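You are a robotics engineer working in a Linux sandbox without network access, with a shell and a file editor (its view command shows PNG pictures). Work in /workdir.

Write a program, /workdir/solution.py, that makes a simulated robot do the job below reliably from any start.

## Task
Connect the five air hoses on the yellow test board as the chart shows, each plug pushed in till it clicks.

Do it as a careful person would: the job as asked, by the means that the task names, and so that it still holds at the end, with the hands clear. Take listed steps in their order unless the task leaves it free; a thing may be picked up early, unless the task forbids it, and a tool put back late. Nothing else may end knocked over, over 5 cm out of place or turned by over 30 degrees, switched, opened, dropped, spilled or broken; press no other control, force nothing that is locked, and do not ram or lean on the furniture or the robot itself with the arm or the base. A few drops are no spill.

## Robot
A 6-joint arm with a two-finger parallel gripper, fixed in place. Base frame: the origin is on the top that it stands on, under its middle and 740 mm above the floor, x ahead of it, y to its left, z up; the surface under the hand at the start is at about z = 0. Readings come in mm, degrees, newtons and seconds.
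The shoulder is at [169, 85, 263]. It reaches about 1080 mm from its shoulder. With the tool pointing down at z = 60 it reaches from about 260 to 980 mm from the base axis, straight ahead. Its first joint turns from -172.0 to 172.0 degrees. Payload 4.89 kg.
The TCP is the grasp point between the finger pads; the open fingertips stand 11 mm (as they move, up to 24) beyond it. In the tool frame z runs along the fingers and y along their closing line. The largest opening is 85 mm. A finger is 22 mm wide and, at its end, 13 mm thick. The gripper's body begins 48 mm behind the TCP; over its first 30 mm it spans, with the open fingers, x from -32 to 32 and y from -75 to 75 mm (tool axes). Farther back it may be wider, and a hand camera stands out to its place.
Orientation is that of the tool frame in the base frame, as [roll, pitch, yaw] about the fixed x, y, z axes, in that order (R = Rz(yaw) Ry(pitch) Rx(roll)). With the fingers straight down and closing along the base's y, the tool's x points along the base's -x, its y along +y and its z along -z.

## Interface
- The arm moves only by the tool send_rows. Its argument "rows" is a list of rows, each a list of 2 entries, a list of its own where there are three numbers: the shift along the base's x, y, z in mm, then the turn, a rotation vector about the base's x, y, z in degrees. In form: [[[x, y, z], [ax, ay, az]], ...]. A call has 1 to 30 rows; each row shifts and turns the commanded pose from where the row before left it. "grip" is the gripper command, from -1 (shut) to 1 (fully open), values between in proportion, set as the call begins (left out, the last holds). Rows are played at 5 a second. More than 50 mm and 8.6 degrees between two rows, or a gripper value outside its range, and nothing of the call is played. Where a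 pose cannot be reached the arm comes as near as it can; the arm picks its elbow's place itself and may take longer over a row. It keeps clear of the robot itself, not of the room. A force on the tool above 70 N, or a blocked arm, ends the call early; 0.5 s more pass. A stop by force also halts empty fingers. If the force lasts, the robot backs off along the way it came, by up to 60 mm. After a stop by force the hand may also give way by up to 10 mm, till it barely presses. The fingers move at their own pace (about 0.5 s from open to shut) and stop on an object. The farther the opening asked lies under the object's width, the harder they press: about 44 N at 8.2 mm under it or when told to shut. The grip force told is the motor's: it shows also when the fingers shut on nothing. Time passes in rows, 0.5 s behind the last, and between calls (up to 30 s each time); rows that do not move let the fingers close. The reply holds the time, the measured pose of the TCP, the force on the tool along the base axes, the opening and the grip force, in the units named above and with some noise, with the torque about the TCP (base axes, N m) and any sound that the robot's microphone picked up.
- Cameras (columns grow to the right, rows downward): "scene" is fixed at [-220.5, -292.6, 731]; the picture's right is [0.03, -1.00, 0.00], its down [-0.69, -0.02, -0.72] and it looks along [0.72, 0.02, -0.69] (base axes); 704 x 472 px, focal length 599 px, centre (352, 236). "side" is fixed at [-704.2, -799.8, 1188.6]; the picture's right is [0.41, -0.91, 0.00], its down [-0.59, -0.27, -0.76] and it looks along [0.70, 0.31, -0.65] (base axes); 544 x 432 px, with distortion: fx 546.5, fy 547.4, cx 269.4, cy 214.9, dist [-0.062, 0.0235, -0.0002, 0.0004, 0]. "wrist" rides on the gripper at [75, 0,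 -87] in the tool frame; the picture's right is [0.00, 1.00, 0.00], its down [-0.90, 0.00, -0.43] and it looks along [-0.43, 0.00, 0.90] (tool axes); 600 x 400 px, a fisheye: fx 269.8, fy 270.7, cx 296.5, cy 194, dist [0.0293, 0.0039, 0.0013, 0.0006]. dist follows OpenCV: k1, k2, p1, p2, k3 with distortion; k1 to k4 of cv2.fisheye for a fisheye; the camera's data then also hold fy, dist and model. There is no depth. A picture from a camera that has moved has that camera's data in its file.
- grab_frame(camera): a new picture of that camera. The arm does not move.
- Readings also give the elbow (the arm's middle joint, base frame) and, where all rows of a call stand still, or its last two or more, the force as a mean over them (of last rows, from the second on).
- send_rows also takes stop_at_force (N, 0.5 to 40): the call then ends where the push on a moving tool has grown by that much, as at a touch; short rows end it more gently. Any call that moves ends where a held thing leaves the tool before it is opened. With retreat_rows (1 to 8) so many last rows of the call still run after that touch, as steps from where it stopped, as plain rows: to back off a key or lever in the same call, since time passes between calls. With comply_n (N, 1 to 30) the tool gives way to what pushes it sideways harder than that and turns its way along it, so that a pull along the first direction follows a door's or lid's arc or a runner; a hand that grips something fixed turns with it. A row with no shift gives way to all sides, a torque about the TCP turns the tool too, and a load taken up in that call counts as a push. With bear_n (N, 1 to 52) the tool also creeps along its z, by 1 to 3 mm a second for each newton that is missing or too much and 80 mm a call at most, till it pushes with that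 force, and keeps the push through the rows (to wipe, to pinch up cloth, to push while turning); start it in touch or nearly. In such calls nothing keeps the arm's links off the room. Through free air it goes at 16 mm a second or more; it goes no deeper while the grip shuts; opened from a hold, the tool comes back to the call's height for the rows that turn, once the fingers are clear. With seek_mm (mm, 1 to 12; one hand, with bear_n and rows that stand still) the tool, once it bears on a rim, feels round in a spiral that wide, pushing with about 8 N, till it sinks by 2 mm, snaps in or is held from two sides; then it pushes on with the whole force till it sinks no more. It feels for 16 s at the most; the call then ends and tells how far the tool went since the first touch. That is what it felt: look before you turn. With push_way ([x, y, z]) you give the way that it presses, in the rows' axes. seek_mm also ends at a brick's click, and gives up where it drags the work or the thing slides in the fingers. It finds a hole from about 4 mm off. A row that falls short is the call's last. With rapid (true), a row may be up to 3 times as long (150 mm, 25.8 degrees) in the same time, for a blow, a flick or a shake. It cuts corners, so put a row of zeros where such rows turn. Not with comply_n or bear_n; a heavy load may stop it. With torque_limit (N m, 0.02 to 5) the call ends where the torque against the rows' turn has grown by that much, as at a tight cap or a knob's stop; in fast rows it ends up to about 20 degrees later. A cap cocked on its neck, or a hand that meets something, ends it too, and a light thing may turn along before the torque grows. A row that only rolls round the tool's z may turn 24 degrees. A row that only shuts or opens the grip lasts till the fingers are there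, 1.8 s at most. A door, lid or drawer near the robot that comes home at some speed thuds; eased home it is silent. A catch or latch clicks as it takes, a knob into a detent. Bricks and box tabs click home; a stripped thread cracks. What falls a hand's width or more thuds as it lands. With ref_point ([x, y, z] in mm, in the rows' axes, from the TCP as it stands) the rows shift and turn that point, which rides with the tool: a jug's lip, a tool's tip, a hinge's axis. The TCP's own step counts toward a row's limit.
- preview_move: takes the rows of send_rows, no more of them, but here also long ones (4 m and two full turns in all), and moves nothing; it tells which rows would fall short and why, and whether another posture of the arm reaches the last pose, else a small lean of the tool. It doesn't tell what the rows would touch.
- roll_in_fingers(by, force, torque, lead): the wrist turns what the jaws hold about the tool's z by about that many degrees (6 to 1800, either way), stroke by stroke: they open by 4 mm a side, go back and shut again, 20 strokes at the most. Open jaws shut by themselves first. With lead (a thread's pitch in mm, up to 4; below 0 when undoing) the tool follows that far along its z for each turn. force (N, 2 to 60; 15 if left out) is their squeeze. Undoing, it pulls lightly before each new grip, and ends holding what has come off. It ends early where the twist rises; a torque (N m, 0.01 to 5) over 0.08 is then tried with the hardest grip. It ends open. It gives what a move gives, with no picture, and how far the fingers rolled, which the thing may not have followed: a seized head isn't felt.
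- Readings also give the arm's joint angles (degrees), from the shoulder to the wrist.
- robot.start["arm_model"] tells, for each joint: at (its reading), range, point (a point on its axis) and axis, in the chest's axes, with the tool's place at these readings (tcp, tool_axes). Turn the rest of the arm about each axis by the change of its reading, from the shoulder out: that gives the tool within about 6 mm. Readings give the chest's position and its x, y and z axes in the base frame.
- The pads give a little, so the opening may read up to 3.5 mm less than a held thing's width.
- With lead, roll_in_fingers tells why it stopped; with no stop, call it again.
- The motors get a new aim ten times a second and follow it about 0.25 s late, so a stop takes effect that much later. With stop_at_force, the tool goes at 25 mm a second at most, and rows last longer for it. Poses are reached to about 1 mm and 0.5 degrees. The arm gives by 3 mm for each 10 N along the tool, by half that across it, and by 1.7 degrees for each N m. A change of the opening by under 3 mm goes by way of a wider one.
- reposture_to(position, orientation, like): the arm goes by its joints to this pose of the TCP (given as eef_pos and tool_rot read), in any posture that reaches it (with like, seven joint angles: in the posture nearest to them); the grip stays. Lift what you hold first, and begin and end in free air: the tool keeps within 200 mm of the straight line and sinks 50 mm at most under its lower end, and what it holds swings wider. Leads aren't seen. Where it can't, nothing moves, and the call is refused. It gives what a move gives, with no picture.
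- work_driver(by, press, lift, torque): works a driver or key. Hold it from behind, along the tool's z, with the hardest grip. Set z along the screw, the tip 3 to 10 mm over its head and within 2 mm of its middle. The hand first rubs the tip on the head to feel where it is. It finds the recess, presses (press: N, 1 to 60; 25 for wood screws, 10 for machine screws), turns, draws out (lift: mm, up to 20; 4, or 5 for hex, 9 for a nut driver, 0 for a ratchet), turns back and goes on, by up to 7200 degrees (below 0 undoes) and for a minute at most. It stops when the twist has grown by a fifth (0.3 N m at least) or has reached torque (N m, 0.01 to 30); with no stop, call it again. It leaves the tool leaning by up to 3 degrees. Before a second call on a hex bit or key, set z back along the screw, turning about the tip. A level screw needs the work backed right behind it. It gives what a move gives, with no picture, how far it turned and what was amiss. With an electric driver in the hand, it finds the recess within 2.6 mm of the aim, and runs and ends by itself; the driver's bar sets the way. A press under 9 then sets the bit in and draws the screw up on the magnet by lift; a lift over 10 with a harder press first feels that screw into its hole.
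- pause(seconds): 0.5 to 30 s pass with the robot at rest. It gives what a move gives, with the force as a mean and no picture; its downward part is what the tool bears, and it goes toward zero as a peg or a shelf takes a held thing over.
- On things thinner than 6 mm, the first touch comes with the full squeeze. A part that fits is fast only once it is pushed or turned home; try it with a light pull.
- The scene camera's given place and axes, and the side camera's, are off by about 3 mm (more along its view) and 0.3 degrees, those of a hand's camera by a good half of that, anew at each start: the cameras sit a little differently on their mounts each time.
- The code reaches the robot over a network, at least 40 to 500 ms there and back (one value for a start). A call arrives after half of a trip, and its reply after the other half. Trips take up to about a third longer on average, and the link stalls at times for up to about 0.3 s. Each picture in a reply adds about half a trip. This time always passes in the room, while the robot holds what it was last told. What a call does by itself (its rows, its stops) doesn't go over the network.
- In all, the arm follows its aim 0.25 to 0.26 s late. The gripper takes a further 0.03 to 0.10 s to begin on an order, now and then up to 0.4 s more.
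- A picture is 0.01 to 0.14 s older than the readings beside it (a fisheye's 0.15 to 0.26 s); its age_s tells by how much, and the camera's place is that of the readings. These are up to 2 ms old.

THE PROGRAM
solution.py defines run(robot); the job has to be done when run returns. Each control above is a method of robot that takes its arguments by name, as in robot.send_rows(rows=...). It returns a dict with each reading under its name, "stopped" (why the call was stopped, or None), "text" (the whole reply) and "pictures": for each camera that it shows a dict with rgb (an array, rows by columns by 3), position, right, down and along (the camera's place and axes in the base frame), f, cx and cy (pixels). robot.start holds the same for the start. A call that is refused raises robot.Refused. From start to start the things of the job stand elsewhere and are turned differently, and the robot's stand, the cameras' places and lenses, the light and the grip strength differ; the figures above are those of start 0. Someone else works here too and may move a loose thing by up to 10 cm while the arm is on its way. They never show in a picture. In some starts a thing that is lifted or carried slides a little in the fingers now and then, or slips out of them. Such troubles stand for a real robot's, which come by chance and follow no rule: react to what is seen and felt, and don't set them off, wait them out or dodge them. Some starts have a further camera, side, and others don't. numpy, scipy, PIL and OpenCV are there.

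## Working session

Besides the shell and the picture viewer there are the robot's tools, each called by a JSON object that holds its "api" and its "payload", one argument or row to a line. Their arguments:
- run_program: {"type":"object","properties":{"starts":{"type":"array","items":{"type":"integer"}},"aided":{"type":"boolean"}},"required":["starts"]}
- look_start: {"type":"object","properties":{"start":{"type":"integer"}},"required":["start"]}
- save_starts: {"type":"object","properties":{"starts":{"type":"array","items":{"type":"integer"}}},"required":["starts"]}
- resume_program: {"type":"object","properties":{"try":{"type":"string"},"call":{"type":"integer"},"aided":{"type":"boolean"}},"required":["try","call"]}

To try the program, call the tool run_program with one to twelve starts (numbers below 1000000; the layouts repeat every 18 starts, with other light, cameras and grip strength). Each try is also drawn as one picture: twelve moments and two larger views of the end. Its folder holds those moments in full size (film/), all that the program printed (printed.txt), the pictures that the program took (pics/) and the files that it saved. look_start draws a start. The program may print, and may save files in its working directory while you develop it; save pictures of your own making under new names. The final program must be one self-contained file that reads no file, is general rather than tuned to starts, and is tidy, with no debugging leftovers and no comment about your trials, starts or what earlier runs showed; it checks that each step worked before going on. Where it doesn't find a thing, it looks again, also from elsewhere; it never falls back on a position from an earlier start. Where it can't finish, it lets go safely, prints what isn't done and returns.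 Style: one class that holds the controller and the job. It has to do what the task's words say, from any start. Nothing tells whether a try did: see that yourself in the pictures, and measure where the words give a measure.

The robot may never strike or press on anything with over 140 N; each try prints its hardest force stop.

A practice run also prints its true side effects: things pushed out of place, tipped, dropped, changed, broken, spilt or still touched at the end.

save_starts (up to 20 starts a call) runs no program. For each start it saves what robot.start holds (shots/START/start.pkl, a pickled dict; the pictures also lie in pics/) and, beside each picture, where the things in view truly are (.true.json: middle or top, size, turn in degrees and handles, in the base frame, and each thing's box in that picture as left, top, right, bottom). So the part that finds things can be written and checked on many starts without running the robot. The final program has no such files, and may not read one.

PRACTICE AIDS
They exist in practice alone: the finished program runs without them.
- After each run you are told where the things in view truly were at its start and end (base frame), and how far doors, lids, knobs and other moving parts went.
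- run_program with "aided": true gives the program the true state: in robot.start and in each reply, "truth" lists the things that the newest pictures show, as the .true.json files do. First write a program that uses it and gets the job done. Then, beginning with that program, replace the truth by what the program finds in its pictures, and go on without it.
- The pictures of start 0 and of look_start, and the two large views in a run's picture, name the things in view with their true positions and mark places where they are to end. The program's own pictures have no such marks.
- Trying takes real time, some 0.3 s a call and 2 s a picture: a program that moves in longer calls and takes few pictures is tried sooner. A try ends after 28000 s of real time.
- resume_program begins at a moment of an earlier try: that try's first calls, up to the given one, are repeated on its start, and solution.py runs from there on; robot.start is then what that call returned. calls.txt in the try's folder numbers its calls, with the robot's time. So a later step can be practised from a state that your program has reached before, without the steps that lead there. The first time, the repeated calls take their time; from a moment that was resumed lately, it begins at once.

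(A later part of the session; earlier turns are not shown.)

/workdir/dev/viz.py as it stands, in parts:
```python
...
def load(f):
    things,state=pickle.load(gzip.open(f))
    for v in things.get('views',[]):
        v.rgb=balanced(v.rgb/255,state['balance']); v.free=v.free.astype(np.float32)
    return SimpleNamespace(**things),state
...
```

View /workdir/runs/035_start145/film.png

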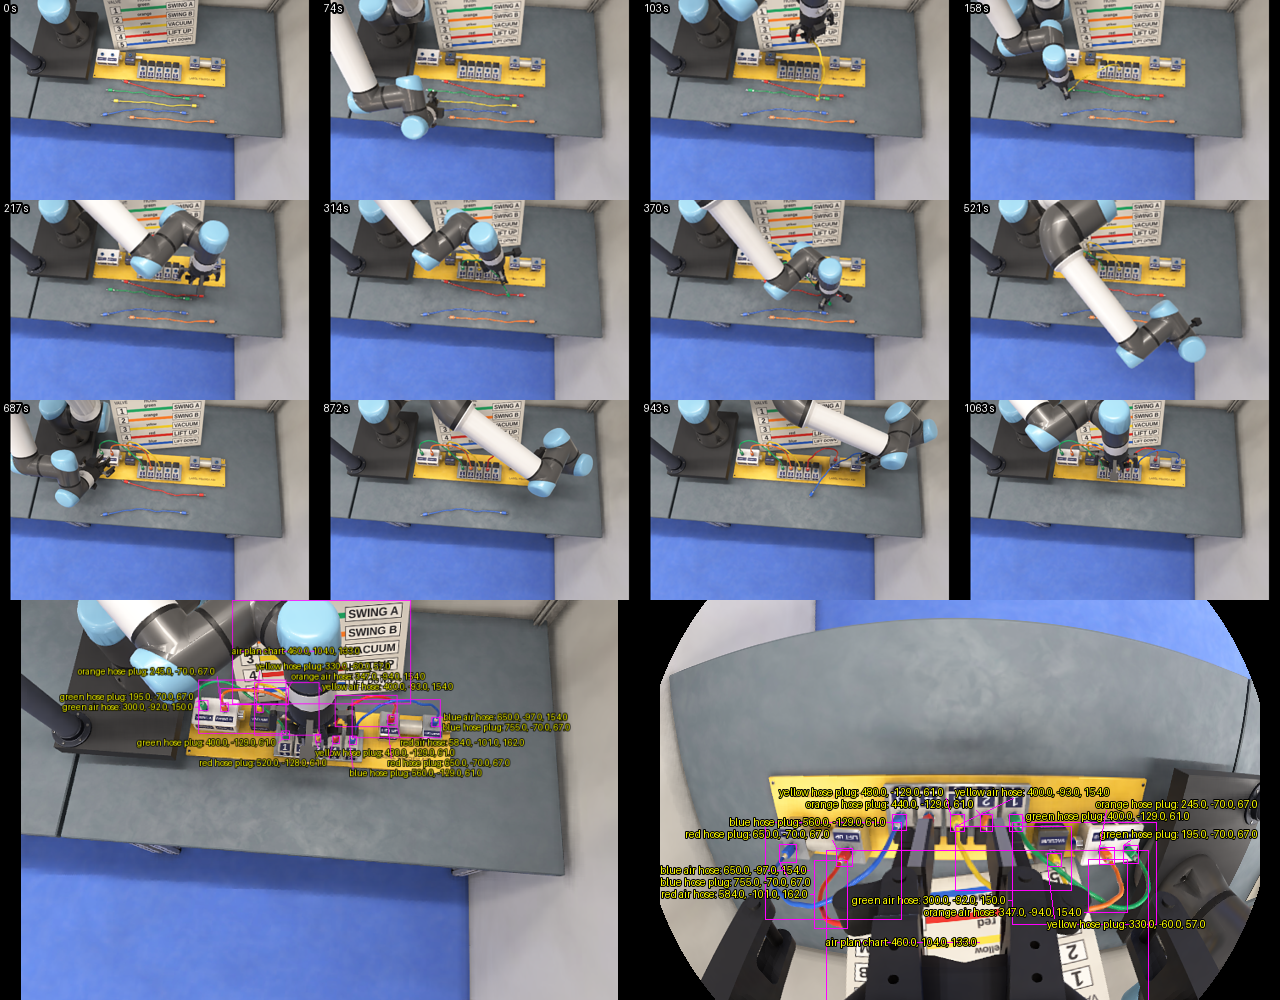

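```bash
cd /workdir/dev; cat o53.py; echo ------; cat o54.py; echo -----; cat o39.py; python3 - <<'E'
import json,pickle,glob
import numpy as np
for n in range(18):
    for cam in ('side','scene','wrist'):
        try: t=json.load(open(f'../shots/{n}/pics/000_{cam}.true.json'))
        except: continue
        t=t if isinstance(t,list) else t.get('things',t)
        c=[x for x in t if 'chart' in x['name']]
        if c:
            print(n,cam,{k:v for k,v in c[0].items() if k not in('name','box')}); break
    else: print(n,'no chart')
st=pickle.load(open('../shots/1/start.pkl','rb')); print(st['arm_model'],st['joint angles'],st['chest position'])
E
```

```text
import sys,glob,gzip,pickle,numpy as np
from types import SimpleNamespace
for run in sorted(sum([glob.glob('../runs/'+a) for a in sys.argv[1:]],[])):
    last=None; lt=0
    for f in sorted(glob.glob(run+'/k*.pkl')):
        if 'hold' in f and len(sys.argv)>9: continue
        _,s=pickle.load(gzip.open(f))
        for t in s.get('truth') or []:
            if 'chart' in t['name']:
                c=np.array(t['centre'])
                if last is None: first=t
                elif np.linalg.norm(c-last)>1.5: print(run[8:],lt,'->',f.split('/')[-1],last,c,t.get('turn'))
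                last=c; lt=f.split('/')[-1]
print(first)
------
import sys,glob,gzip,pickle,json,numpy as np
from types import SimpleNamespace
S={}
for n in range(18):
    for f in glob.glob(f'../shots/{n}/**/*.true.json',recursive=True):
        for t in (lambda d:d if isinstance(d,list) else d.get('things',[]))(json.load(open(f))):
            if 'chart' in t['name']: S[n]=np.array(t['centre'])
print(S)
for run in sorted(sum([glob.glob('../runs/'+a) for a in sys.argv[1:]],[])):
    n=int(run.split('start')[1])%18
    fs=sorted(glob.glob(run+'/k*.pkl')); out=[]
    for order in (fs,fs[::-1]):
      for f in order[:8]:
        _,s=pickle.load(gzip.open(f))
        c=[t for t in s.get('truth') or [] if 'chart' in t['name']]
        if c: out.append((f.split('/')[-1][:5],np.array(c[0]['centre']))); break
    if n in S and any(np.linalg.norm(c-S[n])>1.5 for _,c in out): print(run[8:],n,[(a,(c-S[n])[:2].tolist()) for a,c in out])
-----
from viz import *
import sys
for d in sys.argv[1:]:
    last=None
    for f in sorted(glob.glob(f'../runs/{d}/k*.pkl')):
        T,s=pickle.load(gzip.open(f))
        for t in s.get('truth') or []:
            if 'chart' in t['name'] or 'plan' in t['name']:
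                c=np.array(t.get('centre',t.get('top')))
                if last is None or np.abs(c-last).max()>0.9: print(d,f[-18:],t['name'],((c-s['origin'])@s['axes']).round(),t.get('yaw',t.get('turn')))
                last=c
0 no chart
1 side {'centre': [431.0, 107.0, 133.0], 'size': [420.0, 193.0, 265.0], 'yaw': 10.0, 'tilt': 0, 'foot_top_z': [0.0, 265.0]}
2 side {'centre': [-222.0, 431.0, 133.0], 'size': [420.0, 193.0, 265.0], 'yaw': 74.0, 'tilt': 0, 'foot_top_z': [0.0, 265.0]}
3 side {'centre': [-242.0, 438.0, 133.0], 'size': [420.0, 193.0, 265.0], 'yaw': 98.0, 'tilt': 0, 'foot_top_z': [0.0, 265.0]}
4 side {'centre': [812.0, 381.0, 133.0], 'size': [420.0, 193.0, 265.0], 'yaw': -5.0, 'tilt': 0, 'foot_top_z': [0.0, 265.0]}
5 side {'centre': [-222.0, 447.0, 133.0], 'size': [420.0, 193.0, 265.0], 'yaw': 102.0, 'tilt': 0, 'foot_top_z': [0.0, 265.0]}
6 no chart
7 side {'centre': [-204.0, 440.0, 133.0], 'size': [420.0, 193.0, 265.0], 'yaw': 80.0, 'tilt': 0, 'foot_top_z': [0.0, 265.0]}
8 side {'centre': [-228.0, 429.0, 133.0], 'size': [420.0, 193.0, 265.0], 'yaw': 86.0, 'tilt': 0, 'foot_top_z': [0.0, 265.0]}
9 side {'centre': [535.0, 145.0, 133.0], 'size': [420.0, 193.0, 265.0], 'yaw': 8.0, 'tilt': 0, 'foot_top_z': [0.0, 265.0]}
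10 side {'centre': [900.0, 286.0, 133.0], 'size': [420.0, 193.0, 265.0], 'yaw': 3.0, 'tilt': 0, 'foot_top_z': [0.0, 265.0]}
11 no chart
12 side {'centre': [827.0, 330.0, 133.0], 'size': [420.0, 193.0, 265.0], 'yaw': 2.0, 'tilt': 0, 'foot_top_z': [0.0, 265.0]}
13 no chart
14 no chart
15 side {'centre': [-210.0, 414.0, 133.0], 'size': [420.0, 193.0, 265.0], 'yaw': 99.0, 'tilt': 0, 'foot_top_z': [0.0, 265.0]}
16 no chart
17 no chart
{'at': [-3.34, -3.96, 0.0, 118.84, 114.88, 89.99, -3.34], 'range': [[-170.0, 170.0], [-95.0, 112.0], [0.0, 0.0], [2.0, 164.0], [-66.0, 273.0], [-170.0, 170.0], [-175.0, 175.0]], 'point': [[60.0, 0.0, 0.0], [68.0, 137.8, 0.0], [68.0, 137.8, 0.0], [31.1, 8.7, 424.0], [386.1, -12.0, 259.1], [393.5, 114.7, 259.1], [493.3, 108.9, 159.1]], 'axis': [[0.0, 0.0, 1.0], [0.0583, 0.9983, 0.0], [0.0, 0.0, 0.0], [0.0583, 0.9983, 0.0], [-0.0583, -0.9983, 0.0], [-0.9983, 0.0583, 0.0], [0.0, 0.0001, -1.0]], 'slides': [False, False, False, False, False, False, False], 'tcp': [493.3, 108.9, 17.1], 'tool_axes': [[-1.0, 0.0001, 0.0], [0.0001, 1.0, 0.0001], [0.0, 0.0001, -1.0]]} [-3.3, -4.0, 0.0, 118.8, 114.9, 90.0, -3.3] [0.1, -0.1, 263.1]
```

```bash
cd /workdir/dev; timeout 500 python3 o53.py "029_start109" "029_start91" "030_start19" "030_start91" "031_start19" "031_start91" "035_start145" "028_start73"
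```

```text
029_start109 k0880_hold.pkl -> k0930_inspect.pkl [460. 104. 133.] [464. 104. 133.] None
{'name': 'air plan chart', 'centre': [459.0, 104.0, 133.0], 'size': [420.0, 193.0, 265.0], 'yaw': 10.0, 'tilt': 0, 'foot_top_z': [0.0, 265.0]}
```

```bash
cd /workdir/dev; cat > o80.py <<'E'
import sys,glob,gzip,pickle,numpy as np
from types import SimpleNamespace
for run in sys.argv[1:]:
    out=[]
    for f in sorted(glob.glob('../runs/'+run+'/k*.pkl')):
        _,s=pickle.load(gzip.open(f))
        for t in s.get('truth') or []:
            if 'chart' in t['name']:
                k=(tuple(t['centre'][:2]),t['yaw'])
                if not out or out[-1][1]!=k: out.append((f.split('/')[-1][:5],k))
    print(run,out)
E
timeout 500 python3 o80.py 025_start19 028_start73 029_start109 029_start91 030_start19 030_start91 031_start19 031_start91 035_start145; grep -h "joint\|move" ../runs/035_start145/calls.txt | head -3; head -20 ../runs/035_start145/calls.txt | cut -c1-250
```

```text
025_start19 [('k0131', ((441.0, 145.0), 14.0)), ('k1012', ((443.0, 145.0), 14.0)), ('k1065', ((448.0, 148.0), 13.0))]
028_start73 [('k0032', ((459.0, 104.0), 10.0)), ('k0873', ((460.0, 104.0), 10.0))]
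029_start109 [('k0035', ((459.0, 103.0), 10.0)), ('k0283', ((459.0, 104.0), 10.0)), ('k0475', ((460.0, 104.0), 10.0)), ('k0930', ((464.0, 104.0), 9.0))]
029_start91 [('k0033', ((458.0, 104.0), 10.0)), ('k0069', ((459.0, 104.0), 10.0))]
030_start19 []
030_start91 []
031_start19 []
031_start91 []
035_start145 [('k0042', ((459.0, 104.0), 10.0)), ('k0563', ((460.0, 104.0), 10.0))]
1 1.6 s send_rows
2 5.7 s send_rows
3 6.1 s grab_frame
4 10.5 s send_rows
5 10.9 s grab_frame
6 13.7 s send_rows
7 14.1 s grab_frame
8 16.9 s send_rows
9 17.4 s grab_frame
10 20.9 s send_rows
11 21.3 s grab_frame
12 25.4 s send_rows
13 25.9 s grab_frame
14 32.6 s send_rows
15 33.0 s grab_frame
16 35.6 s send_rows
17 36.0 s grab_frame
18 38.2 s send_rows
19 38.7 s grab_frame
20 41.5 s send_rows
```

{"api": "run_program", "payload": {
  "starts": [216,217,218,219,220,221,222,223,224,225,228,231],
  "aided": true
}}

```text
start 216: the program ran to its end; ended at 914 s after 378 calls; force stops 0; side effects: none; picture: runs/041_start216/film.png
truly, at the start (base frame, mm): green air hose middle [437.0, -216.0, 5.0]; green hose plug middle [255.0, -161.0, 16.0], turned 158.0 degrees; green hose plug middle [625.0, -246.0, 7.0], turned 173.0 degrees; orange air hose middle [540.0, -345.0, 4.0]; orange hose plug middle [349.0, -357.0, 7.0], turned 179.0 degrees; orange hose plug middle [730.0, -332.0, 7.0], turned -179.0 degrees; yellow air hose middle [383.0, -312.0, 4.0]; yellow hose plug middle [192.0, -320.0, 7.0], turned 177.0 degrees; yellow hose plug middle [574.0, -309.0, 7.0], turned 176.0 degrees; red air hose middle [507.0, -226.0, 7.0]; red hose plug middle [331.0, -295.0, 7.0], turned 30.0 degrees; red hose plug middle [694.0, -194.0, 7.0], turned -178.0 degrees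; blue air hose middle [467.0, -329.0, 4.0]; blue hose plug middle [276.0, -327.0, 7.0], turned -176.0 degrees; blue hose plug middle [658.0, -326.0, 7.0], turned 171.0 degrees
truly, at the end (base frame, mm): green air hose middle [300.0, -90.0, 150.0]; green hose plug middle [400.0, -129.0, 61.0], turned -47.0 degrees; green hose plug middle [195.0, -70.0, 67.0], turned -104.0 degrees; orange air hose middle [349.0, -96.0, 154.0]; orange hose plug middle [440.0, -129.0, 61.0], turned 89.0 degrees; orange hose plug middle [245.0, -70.0, 67.0], turned -165.0 degrees; yellow air hose middle [398.0, -92.0, 154.0]; yellow hose plug middle [480.0, -129.0, 61.0], turned -179.0 degrees; yellow hose plug middle [330.0, -60.0, 57.0], turned -100.0 degrees; red air hose middle [585.0, -102.0, 161.0]; red hose plug middle [520.0, -129.0, 61.0], turned -148.0 degrees; red hose plug middle [650.0, -70.0, 67.0], turned 6.0 degrees; blue air hose middle [650.0, -97.0, 153.0]; blue hose plug middle [755.0, -70.0, 67.0], turned 180.0 degrees; blue hose plug middle [560.0, -129.0, 61.0], turned -73.0 degrees; air plan chart middle [544.0, 121.0, 133.0], turned -11.0 degrees
[837] MISHAP0 press again valve 4 1.23
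[867] MISHAP0 press again valve 3 1.15
[883] MISHAP0 press again valve 2 1.08
[914] SEATED 10 True setbacks 0

start 217: the program ran to its end; ended at 960 s after 339 calls; force stops 0; side effects: none; picture: runs/041_start217/film.png
truly, at the start (base frame, mm): green air hose middle [436.0, -244.0, 4.0]; green hose plug middle [245.0, -237.0, 7.0], turned -179.0 degrees; green hose plug middle [627.0, -252.0, 7.0], turned 175.0 degrees; orange air hose middle [557.0, -361.0, 4.0]; orange hose plug middle [366.0, -364.0, 7.0], turned 175.0 degrees; orange hose plug middle [748.0, -355.0, 7.0], turned -178.0 degrees; yellow air hose middle [471.0, -287.0, 4.0]; yellow hose plug middle [280.0, -289.0, 7.0], turned 174.0 degrees; yellow hose plug middle [662.0, -285.0, 7.0], turned 176.0 degrees; red air hose middle [505.0, -222.0, 4.0]; red hose plug middle [317.0, -187.0, 7.0], turned 170.0 degrees; red hose plug middle [695.0, -232.0, 7.0], turned 176.0 degrees; blue air hose middle [424.0, -328.0, 4.0]; blue hose plug middle [237.0, -360.0, 7.0], turned -149.0 degrees; blue hose plug middle [615.0, -324.0, 7.0], turned 152.0 degrees; air plan chart middle [431.0, 107.0, 133.0], turned 10.0 degrees
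truly, at the end (base frame, mm): green air hose middle [300.0, -91.0, 150.0]; green hose plug middle [400.0, -128.0, 61.0], turned -48.0 degrees; green hose plug middle [195.0, -70.0, 67.0], turned -111.0 degrees; orange air hose middle [348.0, -98.0, 154.0]; orange hose plug middle [440.0, -129.0, 61.0], turned 73.0 degrees; orange hose plug middle [245.0, -70.0, 67.0], turned -158.0 degrees; yellow air hose middle [399.0, -95.0, 154.0]; yellow hose plug middle [480.0, -129.0, 61.0], turned -151.0 degrees; yellow hose plug middle [330.0, -61.0, 57.0], turned -101.0 degrees; red air hose middle [585.0, -101.0, 162.0]; red hose plug middle [650.0, -70.0, 67.0], turned 171.0 degrees; red hose plug middle [520.0, -128.0, 62.0], turned 32.0 degrees; blue air hose middle [650.0, -97.0, 153.0]; blue hose plug middle [560.0, -129.0, 61.0], turned 115.0 degrees; blue hose plug middle [755.0, -70.0, 67.0], turned 0.0 degrees; air plan chart middle [459.0, 103.0, 133.0], turned 10.0 degrees
[586] MISHAP0 rock SWING B 3 11.91 ['snap'] None
[960] SEATED 10 True setbacks 0

start 218: the program ran to its end; ended at 1024 s after 411 calls; force stops 1, the hardest at 70 N; side effects: none; picture: runs/041_start218/film.png
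truly, at the start (base frame, mm): green air hose middle [-15.0, 377.0, 38.0]; green hose plug middle [156.0, 406.0, 14.0], turned 36.0 degrees; green hose plug middle [-158.0, 267.0, 10.0], turned 3.0 degrees; orange air hose middle [162.0, 506.0, 5.0]; orange hose plug middle [183.0, 316.0, 7.0], turned -88.0 degrees; orange hose plug middle [127.0, 693.0, 8.0], turned 73.0 degrees; yellow air hose middle [136.0, 375.0, 6.0]; yellow hose plug middle [86.0, 191.0, 7.0], turned -88.0 degrees; yellow hose plug middle [208.0, 552.0, 8.0], turned 63.0 degrees; red air hose middle [129.0, 450.0, 8.0]; red hose plug middle [234.0, 295.0, 8.0], turned 133.0 degrees; red hose plug middle [84.0, 630.0, 7.0], turned -92.0 degrees; blue air hose middle [109.0, 569.0, 7.0]; blue hose plug middle [82.0, 382.0, 14.0], turned -180.0 degrees; blue hose plug middle [173.0, 748.0, 7.0], turned -113.0 degrees; air plan chart middle [-222.0, 431.0, 133.0], turned 74.0 degrees
truly, at the end (base frame, mm): green air hose middle [-5.0, 295.0, 152.0]; green hose plug middle [29.0, 400.0, 61.0], turned -121.0 degrees; green hose plug middle [-30.0, 195.0, 67.0], turned 116.0 degrees; orange air hose middle [4.0, 349.0, 154.0]; orange hose plug middle [29.0, 440.0, 61.0], turned 164.0 degrees; orange hose plug middle [-30.0, 245.0, 67.0], turned -89.0 degrees; yellow air hose middle [8.0, 407.0, 152.0]; yellow hose plug middle [-39.0, 330.0, 57.0], turned 180.0 degrees; yellow hose plug middle [29.0, 480.0, 61.0], turned -161.0 degrees; red air hose middle [1.0, 586.0, 162.0]; red hose plug middle [29.0, 520.0, 61.0], turned 71.0 degrees; red hose plug middle [-29.0, 651.0, 68.0], turned 41.0 degrees; blue air hose middle [-4.0, 654.0, 154.0]; blue hose plug middle [-29.0, 755.0, 68.0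], turned -154.0 degrees; blue hose plug middle [29.0, 560.0, 61.0], turned -15.0 degrees; air plan chart middle [-222.0, 431.0, 133.0], turned 74.0 degrees
Setback: a move ended early (stopped in row 2: the held thing left the tool; the commanded pose is now the measured one)
[66] MISHAP RuntimeError('a move ended early (stopped in row 2: the held thing left the tool; the commanded pose is now the measured
[466] MISHAP0 rock VACUUM 14 8.19 [] None
[469] MISHAP0 rock VACUUM 14 9.23 [] None
Setback: a move ended early (stopped in row 2: the held thing left the tool; the commanded pose is now the measured one)
[786] MISHAP RuntimeError('a move ended early (stopped in row 2: the held thing left the tool; the commanded pose is now the measured
[1024] SEATED 10 True setbacks 2

start 219: the program ran to its end; ended at 1170 s after 442 calls; force stops 0; side effects: none; picture: runs/041_start219/film.png
truly, at the start (base frame, mm): green air hose middle [130.0, 473.0, 5.0]; green hose plug middle [144.0, 283.0, 7.0], turned -96.0 degrees; green hose plug middle [105.0, 662.0, 14.0], turned -64.0 degrees; orange air hose middle [277.0, 543.0, 4.0]; orange hose plug middle [278.0, 351.0, 7.0], turned -96.0 degrees; orange hose plug middle [275.0, 733.0, 7.0], turned -94.0 degrees; yellow air hose middle [188.0, 523.0, 7.0]; yellow hose plug middle [187.0, 333.0, 7.0], turned -74.0 degrees; yellow hose plug middle [215.0, 712.0, 7.0], turned 79.0 degrees; red air hose middle [96.0, 571.0, 4.0]; red hose plug middle [85.0, 380.0, 7.0], turned -73.0 degrees; red hose plug middle [104.0, 762.0, 7.0], turned -112.0 degrees; blue air hose middle [187.0, 577.0, 4.0]; blue hose plug middle [221.0, 389.0, 7.0], turned -77.0 degrees; blue hose plug middle [135.0,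 760.0, 7.0], turned -81.0 degrees
truly, at the end (base frame, mm): green air hose middle [-21.0, 295.0, 144.0]; green hose plug middle [29.0, 400.0, 61.0], turned 58.0 degrees; green hose plug middle [-30.0, 195.0, 68.0], turned 11.0 degrees; orange air hose middle [-16.0, 344.0, 151.0]; orange hose plug middle [-30.0, 245.0, 67.0], turned 144.0 degrees; orange hose plug middle [29.0, 440.0, 61.0], turned -18.0 degrees; yellow air hose middle [-11.0, 399.0, 153.0]; yellow hose plug middle [29.0, 480.0, 61.0], turned -57.0 degrees; yellow hose plug middle [-40.0, 330.0, 57.0], turned 4.0 degrees; red air hose middle [-5.0, 582.0, 161.0]; red hose plug middle [-30.0, 650.0, 67.0], turned -125.0 degrees; red hose plug middle [29.0, 520.0, 61.0], turned -21.0 degrees; blue air hose middle [-7.0, 658.0, 154.0]; blue hose plug middle [-30.0, 755.0, 67.0], turned -152.0 degrees; blue hose plug middle [29.0, 560.0, 61.0], turned -99.0 degrees; air plan chart middle [-242.0, 438.0, 133.0], turned 98.0 degrees
[640] MISHAP0 free end not at once 2
[812] MISHAP0 free end not at once 0
[835] MISHAP0 replug blue
Setback: the blue hose can't be swept to a better spot
[923] MISHAP RuntimeError("the blue hose can't be swept to a better spot")
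Setback: the blue hose can't be swept to a better spot
[940] MISHAP RuntimeError("the blue hose can't be swept to a better spot")
Setback: the blue hose can't be swept to a better spot
[957] MISHAP RuntimeError("the blue hose can't be swept to a better spot")
[965] MISHAP0 replug blue
[1049] MISHAP0 sweep blue 374.76 327.0 11.19 5.0 34.0 240.0 0.0
[1138] MISHAP0 rock LIFT DOWN 14 13.26 ['snap'] None
[1170] SEATED 10 True setbacks 3

start 220: the program ran to its end; ended at 880 s after 363 calls; force stops 0; side effects: none; picture: runs/041_start220/film.png
truly, at the start (base frame, mm): green air hose middle [693.0, -5.0, 8.0]; green hose plug middle [507.0, 41.0, 7.0], turned 72.0 degrees; green hose plug middle [879.0, -46.0, 7.0], turned -101.0 degrees; orange air hose middle [840.0, -86.0, 4.0]; orange hose plug middle [655.0, -135.0, 7.0], turned -173.0 degrees; orange hose plug middle [1026.0, -44.0, 7.0], turned -174.0 degrees; yellow air hose middle [682.0, 15.0, 5.0]; yellow hose plug middle [493.0, -6.0, 7.0], turned 128.0 degrees; yellow hose plug middle [872.0, 18.0, 18.0], turned -131.0 degrees; red air hose middle [895.0, 135.0, 34.0]; red hose plug middle [998.0, 259.0, 12.0], turned -171.0 degrees; red hose plug middle [899.0, -34.0, 7.0], turned -72.0 degrees; blue air hose middle [694.0, -83.0, 6.0]; blue hose plug middle [506.0, -59.0, 7.0], turned -168.0 degrees; blue hose plug middle [873.0, -144.0, 8.0], turned -29.0 degrees
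truly, at the end (base frame, mm): green air hose middle [551.0, 155.0, 151.0]; green hose plug middle [650.0, 121.0, 61.0], turned -50.0 degrees; green hose plug middle [445.0, 180.0, 67.0], turned -175.0 degrees; orange air hose middle [595.0, 152.0, 155.0]; orange hose plug middle [495.0, 179.0, 67.0], turned -17.0 degrees; orange hose plug middle [690.0, 121.0, 62.0], turned -109.0 degrees; yellow air hose middle [661.0, 148.0, 153.0]; yellow hose plug middle [580.0, 190.0, 57.0], turned -12.0 degrees; yellow hose plug middle [730.0, 121.0, 61.0], turned 147.0 degrees; red air hose middle [836.0, 152.0, 162.0]; red hose plug middle [900.0, 180.0, 67.0], turned 107.0 degrees; red hose plug middle [770.0, 121.0, 61.0], turned 151.0 degrees; blue air hose middle [906.0, 154.0, 154.0]; blue hose plug middle [810.0, 121.0, 61.0], turned 120.0 degrees; blue hose plug middle [1005.0, 180.0, 67.0], turned -14.0 degrees; air plan chart middle [811.0, 377.0, 133.0], turned -6.0 degrees
[152] MISHAP0 heard ['thud']
[880] SEATED 10 True setbacks 0

start 221: the program ran to its end; ended at 909 s after 373 calls; force stops 0; side effects: none; picture: runs/041_start221/film.png
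truly, at the start (base frame, mm): green air hose middle [143.0, 505.0, 4.0]; green hose plug middle [135.0, 314.0, 7.0], turned -98.0 degrees; green hose plug middle [144.0, 696.0, 7.0], turned -93.0 degrees; orange air hose middle [226.0, 552.0, 4.0]; orange hose plug middle [248.0, 362.0, 7.0], turned -94.0 degrees; orange hose plug middle [186.0, 738.0, 7.0], turned -72.0 degrees; yellow air hose middle [167.0, 402.0, 4.0]; yellow hose plug middle [147.0, 212.0, 7.0], turned -110.0 degrees; yellow hose plug middle [171.0, 592.0, 7.0], turned -120.0 degrees; red air hose middle [86.0, 567.0, 4.0]; red hose plug middle [84.0, 376.0, 7.0], turned -83.0 degrees; red hose plug middle [87.0, 758.0, 7.0], turned -109.0 degrees; blue air hose middle [205.0, 462.0, 4.0]; blue hose plug middle [226.0, 273.0, 7.0], turned -77.0 degrees; blue hose plug middle [169.0, 649.0, 7.0], turned -68.0 degrees
truly, at the end (base frame, mm): green air hose middle [-3.0, 304.0, 149.0]; green hose plug middle [-30.0, 195.0, 67.0], turned 115.0 degrees; green hose plug middle [29.0, 400.0, 61.0], turned -121.0 degrees; orange air hose middle [-6.0, 344.0, 154.0]; orange hose plug middle [-29.0, 245.0, 67.0], turned 89.0 degrees; orange hose plug middle [29.0, 440.0, 61.0], turned -18.0 degrees; yellow air hose middle [-9.0, 400.0, 154.0]; yellow hose plug middle [29.0, 480.0, 61.0], turned -56.0 degrees; yellow hose plug middle [-40.0, 330.0, 57.0], turned 1.0 degrees; red air hose middle [-7.0, 581.0, 161.0]; red hose plug middle [-30.0, 650.0, 67.0], turned -180.0 degrees; red hose plug middle [29.0, 520.0, 62.0], turned -18.0 degrees; blue air hose middle [-6.0, 654.0, 154.0]; blue hose plug middle [29.0, 560.0, 61.0], turned 166.0 degrees; blue hose plug middle [-29.0, 755.0, 67.0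], turned 22.0 degrees; air plan chart middle [-222.0, 447.0, 133.0], turned 102.0 degrees
[130] MISHAP0 not seen yellow
Setback: the fingers did not get the green plug
[291] MISHAP RuntimeError('the fingers did not get the green plug')
[304] MISHAP0 sweep green 333.07 321.0 -13.5 1.0 48.0 300.0 0.0
[908] SEATED 10 True setbacks 1

start 222: the program ran to its end; ended at 895 s after 353 calls; force stops 0; side effects: none; picture: runs/041_start222/film.png
truly, at the start (base frame, mm): green air hose middle [183.0, 443.0, 7.0]; green hose plug middle [113.0, 269.0, 7.0], turned -83.0 degrees; green hose plug middle [301.0, 589.0, 7.0], turned 14.0 degrees; orange air hose middle [268.0, 473.0, 4.0]; orange hose plug middle [264.0, 282.0, 7.0], turned -88.0 degrees; orange hose plug middle [270.0, 664.0, 7.0], turned -91.0 degrees; yellow air hose middle [178.0, 363.0, 4.0]; yellow hose plug middle [167.0, 172.0, 7.0], turned -84.0 degrees; yellow hose plug middle [186.0, 553.0, 7.0], turned -92.0 degrees; red air hose middle [129.0, 540.0, 4.0]; red hose plug middle [109.0, 350.0, 7.0], turned -85.0 degrees; red hose plug middle [147.0, 730.0, 7.0], turned -104.0 degrees; blue air hose middle [213.0, 480.0, 4.0]; blue hose plug middle [228.0, 290.0, 7.0], turned -73.0 degrees; blue hose plug middle [198.0, 671.0, 7.0], turned -107.0 degrees; air plan chart middle [-269.0, 448.0, 133.0], turned 93.0 degrees
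truly, at the end (base frame, mm): green air hose middle [-6.0, 302.0, 149.0]; green hose plug middle [-30.0, 195.0, 67.0], turned 147.0 degrees; green hose plug middle [29.0, 400.0, 61.0], turned -122.0 degrees; orange air hose middle [-9.0, 344.0, 153.0]; orange hose plug middle [-30.0, 245.0, 67.0], turned 88.0 degrees; orange hose plug middle [29.0, 440.0, 61.0], turned -17.0 degrees; yellow air hose middle [-5.0, 400.0, 154.0]; yellow hose plug middle [29.0, 480.0, 61.0], turned -50.0 degrees; yellow hose plug middle [-39.0, 330.0, 58.0], turned -1.0 degrees; red air hose middle [0.0, 586.0, 162.0]; red hose plug middle [-30.0, 651.0, 67.0], turned -139.0 degrees; red hose plug middle [29.0, 520.0, 61.0], turned -110.0 degrees; blue air hose middle [-5.0, 655.0, 154.0]; blue hose plug middle [29.0, 560.0, 61.0], turned 163.0 degrees; blue hose plug middle [-29.0, 755.0, 67.0], turned 16.0 degrees; air plan chart middle [-269.0, 448.0, 133.0], turned 93.0 degrees
[895] SEATED 10 True setbacks 0

start 223: the program ran to its end; ended at 967 s after 379 calls; force stops 0; side effects: none; picture: runs/041_start223/film.png
truly, at the start (base frame, mm): green air hose middle [114.0, 539.0, 8.0]; green hose plug middle [86.0, 351.0, 13.0], turned -173.0 degrees; green hose plug middle [158.0, 725.0, 7.0], turned -4.0 degrees; orange air hose middle [232.0, 564.0, 4.0]; orange hose plug middle [261.0, 375.0, 7.0], turned -82.0 degrees; orange hose plug middle [211.0, 754.0, 7.0], turned -107.0 degrees; yellow air hose middle [175.0, 437.0, 4.0]; yellow hose plug middle [170.0, 246.0, 7.0], turned -98.0 degrees; yellow hose plug middle [167.0, 628.0, 7.0], turned -84.0 degrees; red air hose middle [113.0, 451.0, 4.0]; red hose plug middle [114.0, 260.0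, 7.0], turned -68.0 degrees; red hose plug middle [112.0, 642.0, 7.0], turned -97.0 degrees; blue air hose middle [238.0, 371.0, 7.0]; blue hose plug middle [232.0, 182.0, 7.0], turned -48.0 degrees; blue hose plug middle [274.0, 558.0, 7.0], turned 74.0 degrees; air plan chart middle [-204.0, 440.0, 133.0], turned 80.0 degrees
truly, at the end (base frame, mm): green air hose middle [-6.0, 300.0, 151.0]; green hose plug middle [-30.0, 195.0, 67.0], turned 153.0 degrees; green hose plug middle [29.0, 400.0, 61.0], turned -121.0 degrees; orange air hose middle [2.0, 348.0, 154.0]; orange hose plug middle [29.0, 440.0, 61.0], turned 163.0 degrees; orange hose plug middle [-29.0, 245.0, 67.0], turned -91.0 degrees; yellow air hose middle [-5.0, 401.0, 155.0]; yellow hose plug middle [-39.0, 330.0, 58.0], turned 178.0 degrees; yellow hose plug middle [29.0, 480.0, 61.0], turned 124.0 degrees; red air hose middle [3.0, 584.0, 161.0]; red hose plug middle [29.0, 520.0, 61.0], turned -57.0 degrees; red hose plug middle [-30.0, 650.0, 67.0], turned 95.0 degrees; blue air hose middle [-4.0, 655.0, 154.0]; blue hose plug middle [-30.0, 755.0, 67.0], turned -156.0 degrees; blue hose plug middle [29.0, 560.0, 61.0], turned -18.0 degrees; air plan chart middle [-204.0, 440.0, 133.0], turned 80.0 degrees
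[664] MISHAP0 sweep blue 378.22 327.0 12.77 5.0 34.0 300.0 -20.0
[840] MISHAP0 free end not at once 2
[932] MISHAP0 press again valve 4 1.36
[967] SEATED 10 True setbacks 0

start 224: the program ran to its end; ended at 1002 s after 374 calls; force stops 0; side effects: none; picture: runs/041_start224/film.png
truly, at the start (base frame, mm): green air hose middle [153.0, 444.0, 7.0]; green hose plug middle [132.0, 255.0, 7.0], turned -81.0 degrees; green hose plug middle [192.0, 630.0, 8.0], turned 75.0 degrees; orange air hose middle [233.0, 568.0, 4.0]; orange hose plug middle [286.0, 386.0, 7.0], turned -67.0 degrees; orange hose plug middle [202.0, 757.0, 7.0], turned -92.0 degrees; yellow air hose middle [224.0, 413.0, 4.0]; yellow hose plug middle [274.0, 228.0, 7.0], turned -67.0 degrees; yellow hose plug middle [165.0, 594.0, 7.0], turned -71.0 degrees; red air hose middle [100.0, 520.0, 10.0]; red hose plug middle [56.0, 335.0, 21.0], turned 44.0 degrees; red hose plug middle [135.0, 707.0, 7.0], turned -120.0 degrees; blue air hose middle [220.0, 411.0, 7.0]; blue hose plug middle [219.0, 221.0, 7.0], turned -73.0 degrees; blue hose plug middle [240.0, 601.0, 8.0], turned 80.0 degrees
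truly, at the end (base frame, mm): green air hose middle [-6.0, 303.0, 150.0]; green hose plug middle [29.0, 400.0, 61.0], turned 60.0 degrees; green hose plug middle [-30.0, 195.0, 67.0], turned -63.0 degrees; orange air hose middle [-4.0, 346.0, 154.0]; orange hose plug middle [-30.0, 245.0, 67.0], turned 90.0 degrees; orange hose plug middle [29.0, 440.0, 61.0], turned -17.0 degrees; yellow air hose middle [-7.0, 400.0, 154.0]; yellow hose plug middle [29.0, 480.0, 61.0], turned -50.0 degrees; yellow hose plug middle [-40.0, 330.0, 57.0], turned -2.0 degrees; red air hose middle [-2.0, 586.0, 162.0]; red hose plug middle [-30.0, 651.0, 67.0], turned -138.0 degrees; red hose plug middle [29.0, 520.0, 61.0], turned -103.0 degrees; blue air hose middle [-5.0, 654.0, 154.0]; blue hose plug middle [29.0, 560.0, 61.0], turned 165.0 degrees; blue hose plug middle [-29.0, 755.0, 67.0], turned 25.0 degrees; air plan chart middle [-228.0, 429.0, 133.0], turned 86.0 degrees
[40] MISHAP0 missing ['yellow']
[226] MISHAP0 missing ['yellow']
[894] MISHAP0 free end not at once 2
[1002] SEATED 10 True setbacks 0

start 225: the program ran to its end; ended at 994 s after 385 calls; force stops 0; side effects: none; picture: runs/041_start225/film.png
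truly, at the start (base frame, mm): green air hose middle [466.0, -221.0, 6.0]; green hose plug middle [284.0, -162.0, 16.0], turned 157.0 degrees; green hose plug middle [652.0, -260.0, 7.0], turned 171.0 degrees; orange air hose middle [382.0, -349.0, 7.0]; orange hose plug middle [196.0, -305.0, 7.0], turned -16.0 degrees; orange hose plug middle [570.0, -377.0, 7.0], turned -131.0 degrees; yellow air hose middle [421.0, -318.0, 4.0]; yellow hose plug middle [239.0, -373.0, 7.0], turned -159.0 degrees; yellow hose plug middle [609.0, -289.0, 7.0], turned -160.0 degrees; red air hose middle [583.0, -393.0, -31.0]; red hose plug middle [557.0, -483.0, -177.0], turned -133.0 degrees; red hose plug middle [633.0, -237.0, 11.0], turned -38.0 degrees; blue air hose middle [395.0, -191.0, 4.0]; blue hose plug middle [204.0, -188.0, 7.0], turned -169.0 degrees; blue hose plug middle [586.0, -196.0, 7.0], turned 166.0 degrees
truly, at the end (base frame, mm): green air hose middle [297.0, -92.0, 151.0]; green hose plug middle [195.0, -70.0, 67.0], turned 75.0 degrees; green hose plug middle [400.0, -129.0, 61.0], turned 70.0 degrees; orange air hose middle [349.0, -102.0, 154.0]; orange hose plug middle [440.0, -129.0, 61.0], turned 67.0 degrees; orange hose plug middle [245.0, -71.0, 67.0], turned 162.0 degrees; yellow air hose middle [407.0, -103.0, 154.0]; yellow hose plug middle [480.0, -129.0, 61.0], turned -55.0 degrees; yellow hose plug middle [330.0, -61.0, 57.0], turned -140.0 degrees; red air hose middle [583.0, -105.0, 162.0]; red hose plug middle [520.0, -129.0, 61.0], turned -167.0 degrees; red hose plug middle [650.0, -70.0, 67.0], turned 14.0 degrees; blue air hose middle [650.0, -95.0, 153.0]; blue hose plug middle [755.0, -70.0, 67.0], turned -179.0 degrees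; blue hose plug middle [560.0, -129.0, 61.0], turned -74.0 degrees; air plan chart middle [535.0, 145.0, 133.0], turned 8.0 degrees
[322] MISHAP0 sweep yellow 347.0 315.0 -13.5 1.0 48.0 280.0 0.0
[794] MISHAP0 rock SWING B 5 12.65 ['snap'] None
[954] MISHAP0 press again valve 2 1.02
[994] SEATED 10 True setbacks 0

start 228: the program ran to its end; ended at 861 s after 362 calls; force stops 0; side effects: none; picture: runs/041_start228/film.png
truly, at the start (base frame, mm): green air hose middle [751.0, -57.0, 4.0]; green hose plug middle [560.0, -54.0, 7.0], turned 180.0 degrees; green hose plug middle [942.0, -61.0, 7.0], turned 175.0 degrees; orange air hose middle [781.0, -170.0, 4.0]; orange hose plug middle [591.0, -178.0, 7.0], turned 179.0 degrees; orange hose plug middle [972.0, -160.0, 7.0], turned -179.0 degrees; yellow air hose middle [692.0, -141.0, 4.0]; yellow hose plug middle [504.0, -162.0, 7.0], turned 167.0 degrees; yellow hose plug middle [871.0, -79.0, 7.0], turned -148.0 degrees; red air hose middle [777.0, -9.0, 4.0]; red hose plug middle [586.0, -19.0, 7.0], turned -164.0 degrees; red hose plug middle [968.0, 2.0, 7.0], turned 164.0 degrees; blue air hose middle [756.0, -141.0, 10.0]; blue hose plug middle [567.0, -113.0, 7.0], turned -100.0 degrees; blue hose plug middle [946.0, -149.0, 7.0], turned 90.0 degrees
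truly, at the end (base frame, mm): green air hose middle [548.0, 109.0, 151.0]; green hose plug middle [650.0, 71.0, 61.0], turned -139.0 degrees; green hose plug middle [445.0, 130.0, 67.0], turned -92.0 degrees; orange air hose middle [596.0, 101.0, 154.0]; orange hose plug middle [495.0, 129.0, 67.0], turned -10.0 degrees; orange hose plug middle [690.0, 71.0, 61.0], turned -106.0 degrees; yellow air hose middle [660.0, 99.0, 154.0]; yellow hose plug middle [730.0, 71.0, 61.0], turned -27.0 degrees; yellow hose plug middle [580.0, 140.0, 57.0], turned 161.0 degrees; red air hose middle [834.0, 101.0, 162.0]; red hose plug middle [770.0, 71.0, 61.0], turned -19.0 degrees; red hose plug middle [900.0, 130.0, 67.0], turned -79.0 degrees; blue air hose middle [923.0, 127.0, 128.0]; blue hose plug middle [811.0, 71.0, 61.0], turned 32.0 degrees; blue hose plug middle [1005.0, 130.0, 67.0], turned -12.0 degrees; air plan chart middle [827.0, 330.0, 133.0], turned 2.0 degrees
[826] MISHAP0 press again valve 3 1.43
[861] SEATED 10 True setbacks 0

start 231: the program ran to its end; ended at 985 s after 421 calls; force stops 0; side effects: none; picture: runs/041_start231/film.png
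truly, at the start (base frame, mm): green air hose middle [147.0, 353.0, 12.0]; green hose plug middle [147.0, 162.0, 7.0], turned 87.0 degrees; green hose plug middle [135.0, 543.0, 8.0], turned 96.0 degrees; orange air hose middle [210.0, 561.0, 4.0]; orange hose plug middle [202.0, 370.0, 7.0], turned -99.0 degrees; orange hose plug middle [212.0, 752.0, 7.0], turned -93.0 degrees; yellow air hose middle [128.0, 363.0, 4.0]; yellow hose plug middle [180.0, 179.0, 7.0], turned -73.0 degrees; yellow hose plug middle [85.0, 549.0, 7.0], turned -84.0 degrees; red air hose middle [67.0, 395.0, 34.0]; red hose plug middle [-88.0, 296.0, 35.0], turned 14.0 degrees; red hose plug middle [191.0, 531.0, 7.0], turned 13.0 degrees; blue air hose middle [253.0, 427.0, 4.0]; blue hose plug middle [262.0, 236.0, 7.0], turned -74.0 degrees; blue hose plug middle [244.0, 617.0, 7.0], turned -109.0 degrees; air plan chart middle [-210.0, 414.0, 133.0], turned 99.0 degrees
truly, at the end (base frame, mm): green air hose middle [-2.0, 305.0, 149.0]; green hose plug middle [-30.0, 195.0, 67.0], turned 119.0 degrees; green hose plug middle [29.0, 400.0, 61.0], turned -122.0 degrees; orange air hose middle [-5.0, 345.0, 154.0]; orange hose plug middle [-30.0, 245.0, 67.0], turned 90.0 degrees; orange hose plug middle [29.0, 440.0, 62.0], turned -18.0 degrees; yellow air hose middle [-2.0, 401.0, 154.0]; yellow hose plug middle [29.0, 480.0, 61.0], turned -23.0 degrees; yellow hose plug middle [-39.0, 330.0, 57.0], turned -1.0 degrees; red air hose middle [-1.0, 587.0, 161.0]; red hose plug middle [-30.0, 650.0, 67.0], turned -139.0 degrees; red hose plug middle [29.0, 520.0, 61.0], turned -106.0 degrees; blue air hose middle [-7.0, 653.0, 154.0]; blue hose plug middle [29.0, 560.0, 62.0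], turned 164.0 degrees; blue hose plug middle [-30.0, 755.0, 67.0], turned 20.0 degrees; air plan chart middle [-211.0, 414.0, 133.0], turned 99.0 degrees
Setback: the fingers did not get the green plug
[60] MISHAP RuntimeError('the fingers did not get the green plug')
[286] MISHAP0 rock valve 4 11 12.47 ['snap'] None
[727] MISHAP0 rock valve 1 14 12.1 ['snap'] None
[985] SEATED 10 True setbacks 1
```

```bash
cd /workdir/runs; f() { awk -v a=$2 -v b=$3 '{t=substr($1,2)+0; if(t>=a&&t<=b) print}' 041_start$1/log.txt | cut -c1-210; }; echo == 218; grep -n "70\b" 041_start218/calls.txt | grep -i "stop\|force" | head; f 218 30 70; f 218 445 485; echo == 220; f 220 30 160; echo == 219; f 219 720 1060 | grep -v " plug \[\|eased\|short\|lean\|feel\|push\|seek\|press"
```

```text
== 218
[36] grasps yellow[70, -178, 7]=9 yellow[-288, -57, 7]=46 green[-73, -127, 16]=36yr orange[213, -98, 7]=34b red[-184, -204, 7]=2 red[149, -56, 7]=48 blue[-96, -54, 15]=inf blue[267, -143, 7]=6
[36] moves  {'green'} g-73a=115 o213a=174 r-184a=179 b267a=183 r-184=199 y70=232 y>o r>y g>r g>b r>o o>b b>r
[36] CHOSE green aside 
[56]  plug [-74.0, -126.2, 14.2] [259.0, 22.0, -18.0] [0.14, 0.13, 0.13] 0.04 1.0 true off [-1.7, -0.2, -0.1, 0.6, 2.5]
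[56] grasp 47.42 {'yellow': 143, 'red': 52}
[63] hold 14.4 21.7 [-6.13, 0.0, 24.44] 49.23
[63] lane 14.51 [501.28, -112.46, 4.0] 190
[63] steer 29.67 [285, 300, 315, 315, 315, 285, 270, 255, 240, 225, 210, 210, 190, 190, 190, 190, 190, 190] 21.0
[66] MISHAP RuntimeError('a move ended early (stopped in row 2: the held thing left the tool; the commanded pose is now the measured
[449] feel 1 True 3.9
[449] lean 6.38 1.0 48.41
[453] push True 3.2 [0.16, -0.26] [-0.1, -0.5, -0.9] []
[462] seek  it sank and bears again, or is h 6.47 [0.23, -0.17] []
[466] MISHAP0 rock VACUUM 14 8.19 [] None
[469] MISHAP0 rock VACUUM 14 9.23 [] None
[472] press True 17.45 [0.1, 0.0, 0.5] ['snap']
[476] untwist yellow 268.87 valve 3 275.0 220.0 cost 5.62
[476] grip seated valve 3 0.0 5.62 42.0 275.0
[485] hold 18.7 22.2 [-0.35, -0.0, 21.42] 42.0
== 220
[34] grasps yellow[141, -103, 18]=29r yellow[-237, -126, 7]=2 green[-222, -81, 7]=2 green[148, -167, 7]=29or orange[296, -165, 7]=3 orange[-74, -255, 7]=52b red[169, -153, 7]=30g blue[-223, -180, 7]=2
[34] moves  {'red'} g-222a=-24 r169=-7 g148a=4 b-223a=8 r169a=26 y-237a=33 g>y b>o
[34] CHOSE green aside 
[57]  plug [-220.7, -80.9, 7.4] [162.0, 0.0, 1.0] [0.1, 0.1, 0.13] 0.13 1.0 true off [-0.3, -0.5, -0.2, -0.6, 0.1]
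[57] grasp 2.09 {}
[63] hold 13.9 35.0 [-5.28, -0.0, 21.17] 41.9
[63] lane 14.94 [105.0, -155.0, 4.0] 180
[63] steer 5.91 [165, 165, 165, 180, 180, 180, 180, 180, 180, 180, 180, 180, 180, 180, 180, 180, 180, 180] 15.9
[92] grasps yellow[140, -103, 17]=25 yellow[-237, -127, 7]=37g green[52, -128, 7]=39y green[-327, -157, 7]=2 orange[-74, -255, 7]=51b orange[295, -165, 7]=2 red[154, -155, 7]=3 blue[-223, -180, 7]=2
[92] moves  {'red'} r154=-45 b-223a=-13 r154a=-12 y140a=0 g-327a=1 y-237a=12 b>o
[92] CHOSE red  
[116]  plug [154.1, -154.5, 7.2] [282.0, -1.0, -2.0] [0.13, 0.13, 0.1] 0.55 1.0 true off [-0.9, 0.8, -0.1, 3.3, -0.7]
[116] grasp 8.53 {}
[122] hold 14.5 34.3 [-4.39, 0.0, 22.01] 41.9
[122] landing 9.41 valve 4 325.0 2.0
[122] steer 28.63 [270, 270, 240, 225, 225, 210, 195, 180, 180, 180, 180, 165, 160, 145, 145, 145, 145, 145, 145, 150] 15.9
[140]  plug [40.0, -0.1, 91.9] [150.0, 90.0, 0.0] [13.9] -0.79 0.87 true off [0.2, 0.1, 0.6, 1.5, 2.6]
[150] feel 1 True 2.23
[150] lean 3.66 1.0 45.55
[152] MISHAP0 heard ['thud']
[155] push True 4.06 [0.62, 0.32] [1.5, 0.1, -2.8] []
== 219
[729] grasps blue[282, -106, 7]=2 blue[-82, -210, 7]=2
[729] moves   b282=2 b-82=2 b282a=35 b-82a=35
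[729] CHOSE blue  
[752] grasp 29.61 {}
[759] hold 14.0 25.6 [-5.36, -0.0, 23.18] 49.0
[759] landing 51.66 valve 5 325.0 30.5
[759] steer 49.43 [15, 15, 15, 30, 45, 60, 75, 90, 105, 120, 135, 150, 160, 160, 175, 190, 220, 235, 250, 255] 29.85
[812] MISHAP0 free end not at once 0
[835] MISHAP0 replug blue
[835] grip seated valve 5 0.0 3.75 42.0 290.0
[847] hold 19.4 25.6 [-0.45, -0.0, 21.59] 42.1
[850] landing 97.03 LIFT DOWN 285.0 47.0
[850] steer 58.29 [270, 255, 240, 225, 210, 195, 180, 165, 150, 135, 135, 135, 120, 120, 120, 135, 150, 180, 210, 235] 24.61
[908] landed [44.7, 132.49, 18.0] 361.66 278.8
[923] dear inf 43.11 {}
[923] MISHAP RuntimeError("the blue hose can't be swept to a better spot")
[931] landed [13.81, 2.43, 18.0] 362.08 278.88
[940] dear inf 79.11 {}
[940] MISHAP RuntimeError("the blue hose can't be swept to a better spot")
[948] landed [13.96, 0.41, 18.0] 362.06 278.97
[957] dear inf inf {}
[957] MISHAP RuntimeError("the blue hose can't be swept to a better spot")
[965] landed [13.95, 0.13, 18.0] 361.98 278.94
[965] MISHAP0 replug blue
[965] grip seated LIFT DOWN 0.0 0.0 42.0 270.0
[981] hold 18.0 25.8 [-0.55, 0.0, 22.18] 42.0
[984] landing 98.61 valve 5 325.0 31.5
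[984] steer 55.21 [255, 240, 225, 210, 195, 195, 195, 195, 195, 195, 180, 165, 160, 160, 175, 190, 220, 235, 250, 260] 33.22
[1034] landed [27.78, 93.19, 18.0] 374.76 302.26
[1049] dear inf 42.3 {}
[1049] MISHAP0 sweep blue 374.76 327.0 11.19 5.0 34.0 240.0 0.0
```

```bash
cd /workdir/runs; grep -v "send_rows$\|grab_frame$" 041_start218/calls.txt | head; cat 041_start218/printed.txt | cut -c1-250; awk '{t=substr($1,2)+0; if(t>=740&&t<=830) print}' 041_start218/log.txt | cut -c1-200; grep " press " 041_start218/log.txt
```

```text
Setback: a move ended early (stopped in row 2: the held thing left the tool; the commanded pose is now the measured one)
[66] MISHAP RuntimeError('a move ended early (stopped in row 2: the held thing left the tool; the commanded pose is now the measured
[466] MISHAP0 rock VACUUM 14 8.19 [] None
[469] MISHAP0 rock VACUUM 14 9.23 [] None
Setback: a move ended early (stopped in row 2: the held thing left the tool; the commanded pose is now the measured one)
[786] MISHAP RuntimeError('a move ended early (stopped in row 2: the held thing left the tool; the commanded pose is now the measured
[1024] SEATED 10 True setbacks 2
[748] feel 1 True 0.59
[748] lean 0.96 1.0 50.06
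[752] push True -0.97 [-0.06, -0.23] [0.2, 1.4, -0.2] []
[756] seek  it sank and bears again, or is h 9.4 [-0.08, -1.23] ['snap']
[758] press True 9.36 [-0.6, 1.1, 1.8] ['snap']
[766] landed [-14.33, -43.19, 18.0] 334.87 266.49
[776]  plug [199.6, -111.6, 16.9] [320.0, 44.0, -33.0] [0.15, 0.14, 0.14] 0.53 1.0 true off [-1.0, 0.5, -0.1, 0.9, 3.5]
[776] grasp 23.56 {}
[783] hold 18.7 21.8 [-0.02, -0.0, 22.16] 56.22
[783] steer 54.81 [306, 297, 288, 279, 269, 260, 261, 272, 270] 33.17
[786] MISHAP RuntimeError('a move ended early (stopped in row 2: the held thing left the tool; the commanded pose is now the measured
[792] landed [3.53, -0.87, 18.0] 335.02 268.57
[802]  plug [201.4, -111.9, 19.0] [333.0, 49.0, -2.0] [0.19, 0.15, 0.14] 0.47 1.0 true off [-0.8, 0.6, 0.1, 3.2, 2.2]
[802] grasp 26.78 {}
[809] hold 14.2 21.8 [0.22, 0.0, 21.5] 56.02
[809] steer 57.85 [306, 297, 288, 279, 270, 260, 261, 272, 270] 33.76
[822]  plug [-234.7, 57.9, 99.3] [-90.0, 90.0, 0.0] [14.2] -0.88 0.77 true off [-1.0, -0.6, -0.3, 3.0, 3.0]
[830] feel 1 True -0.09
[830] lean -0.14 1.0 55.88
[213] press True 12.69 [-0.4, 0.9, 0.4] ['snap']
[271] press True 11.45 [-0.2, -0.4, 1.4] ['snap']
[401] press True 11.62 [0.7, 1.5, 0.1] ['snap']
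[472] press True 17.45 [0.1, 0.0, 0.5] ['snap']
[491] press False 17.47 [-2.0, -2.1, 23.4] ['snap']
[577] press True 11.3 [-0.8, 1.0, 0.9] ['snap']
[642] press True 18.52 [0.1, -0.4, 0.1] ['snap']
[660] press True 15.63 [0.6, 0.3, -0.7] ['snap']
[678] press True 12.28 [1.3, -5.9, 0.5] ['snap']
[758] press True 9.36 [-0.6, 1.1, 1.8] ['snap']
[841] press True 12.58 [-0.1, -0.1, 0.0] ['snap']
[930] press True 11.69 [-0.3, -0.6, 1.5] ['snap']
[1000] press True 12.19 [-1.0, -0.5, 0.4] ['snap']
```

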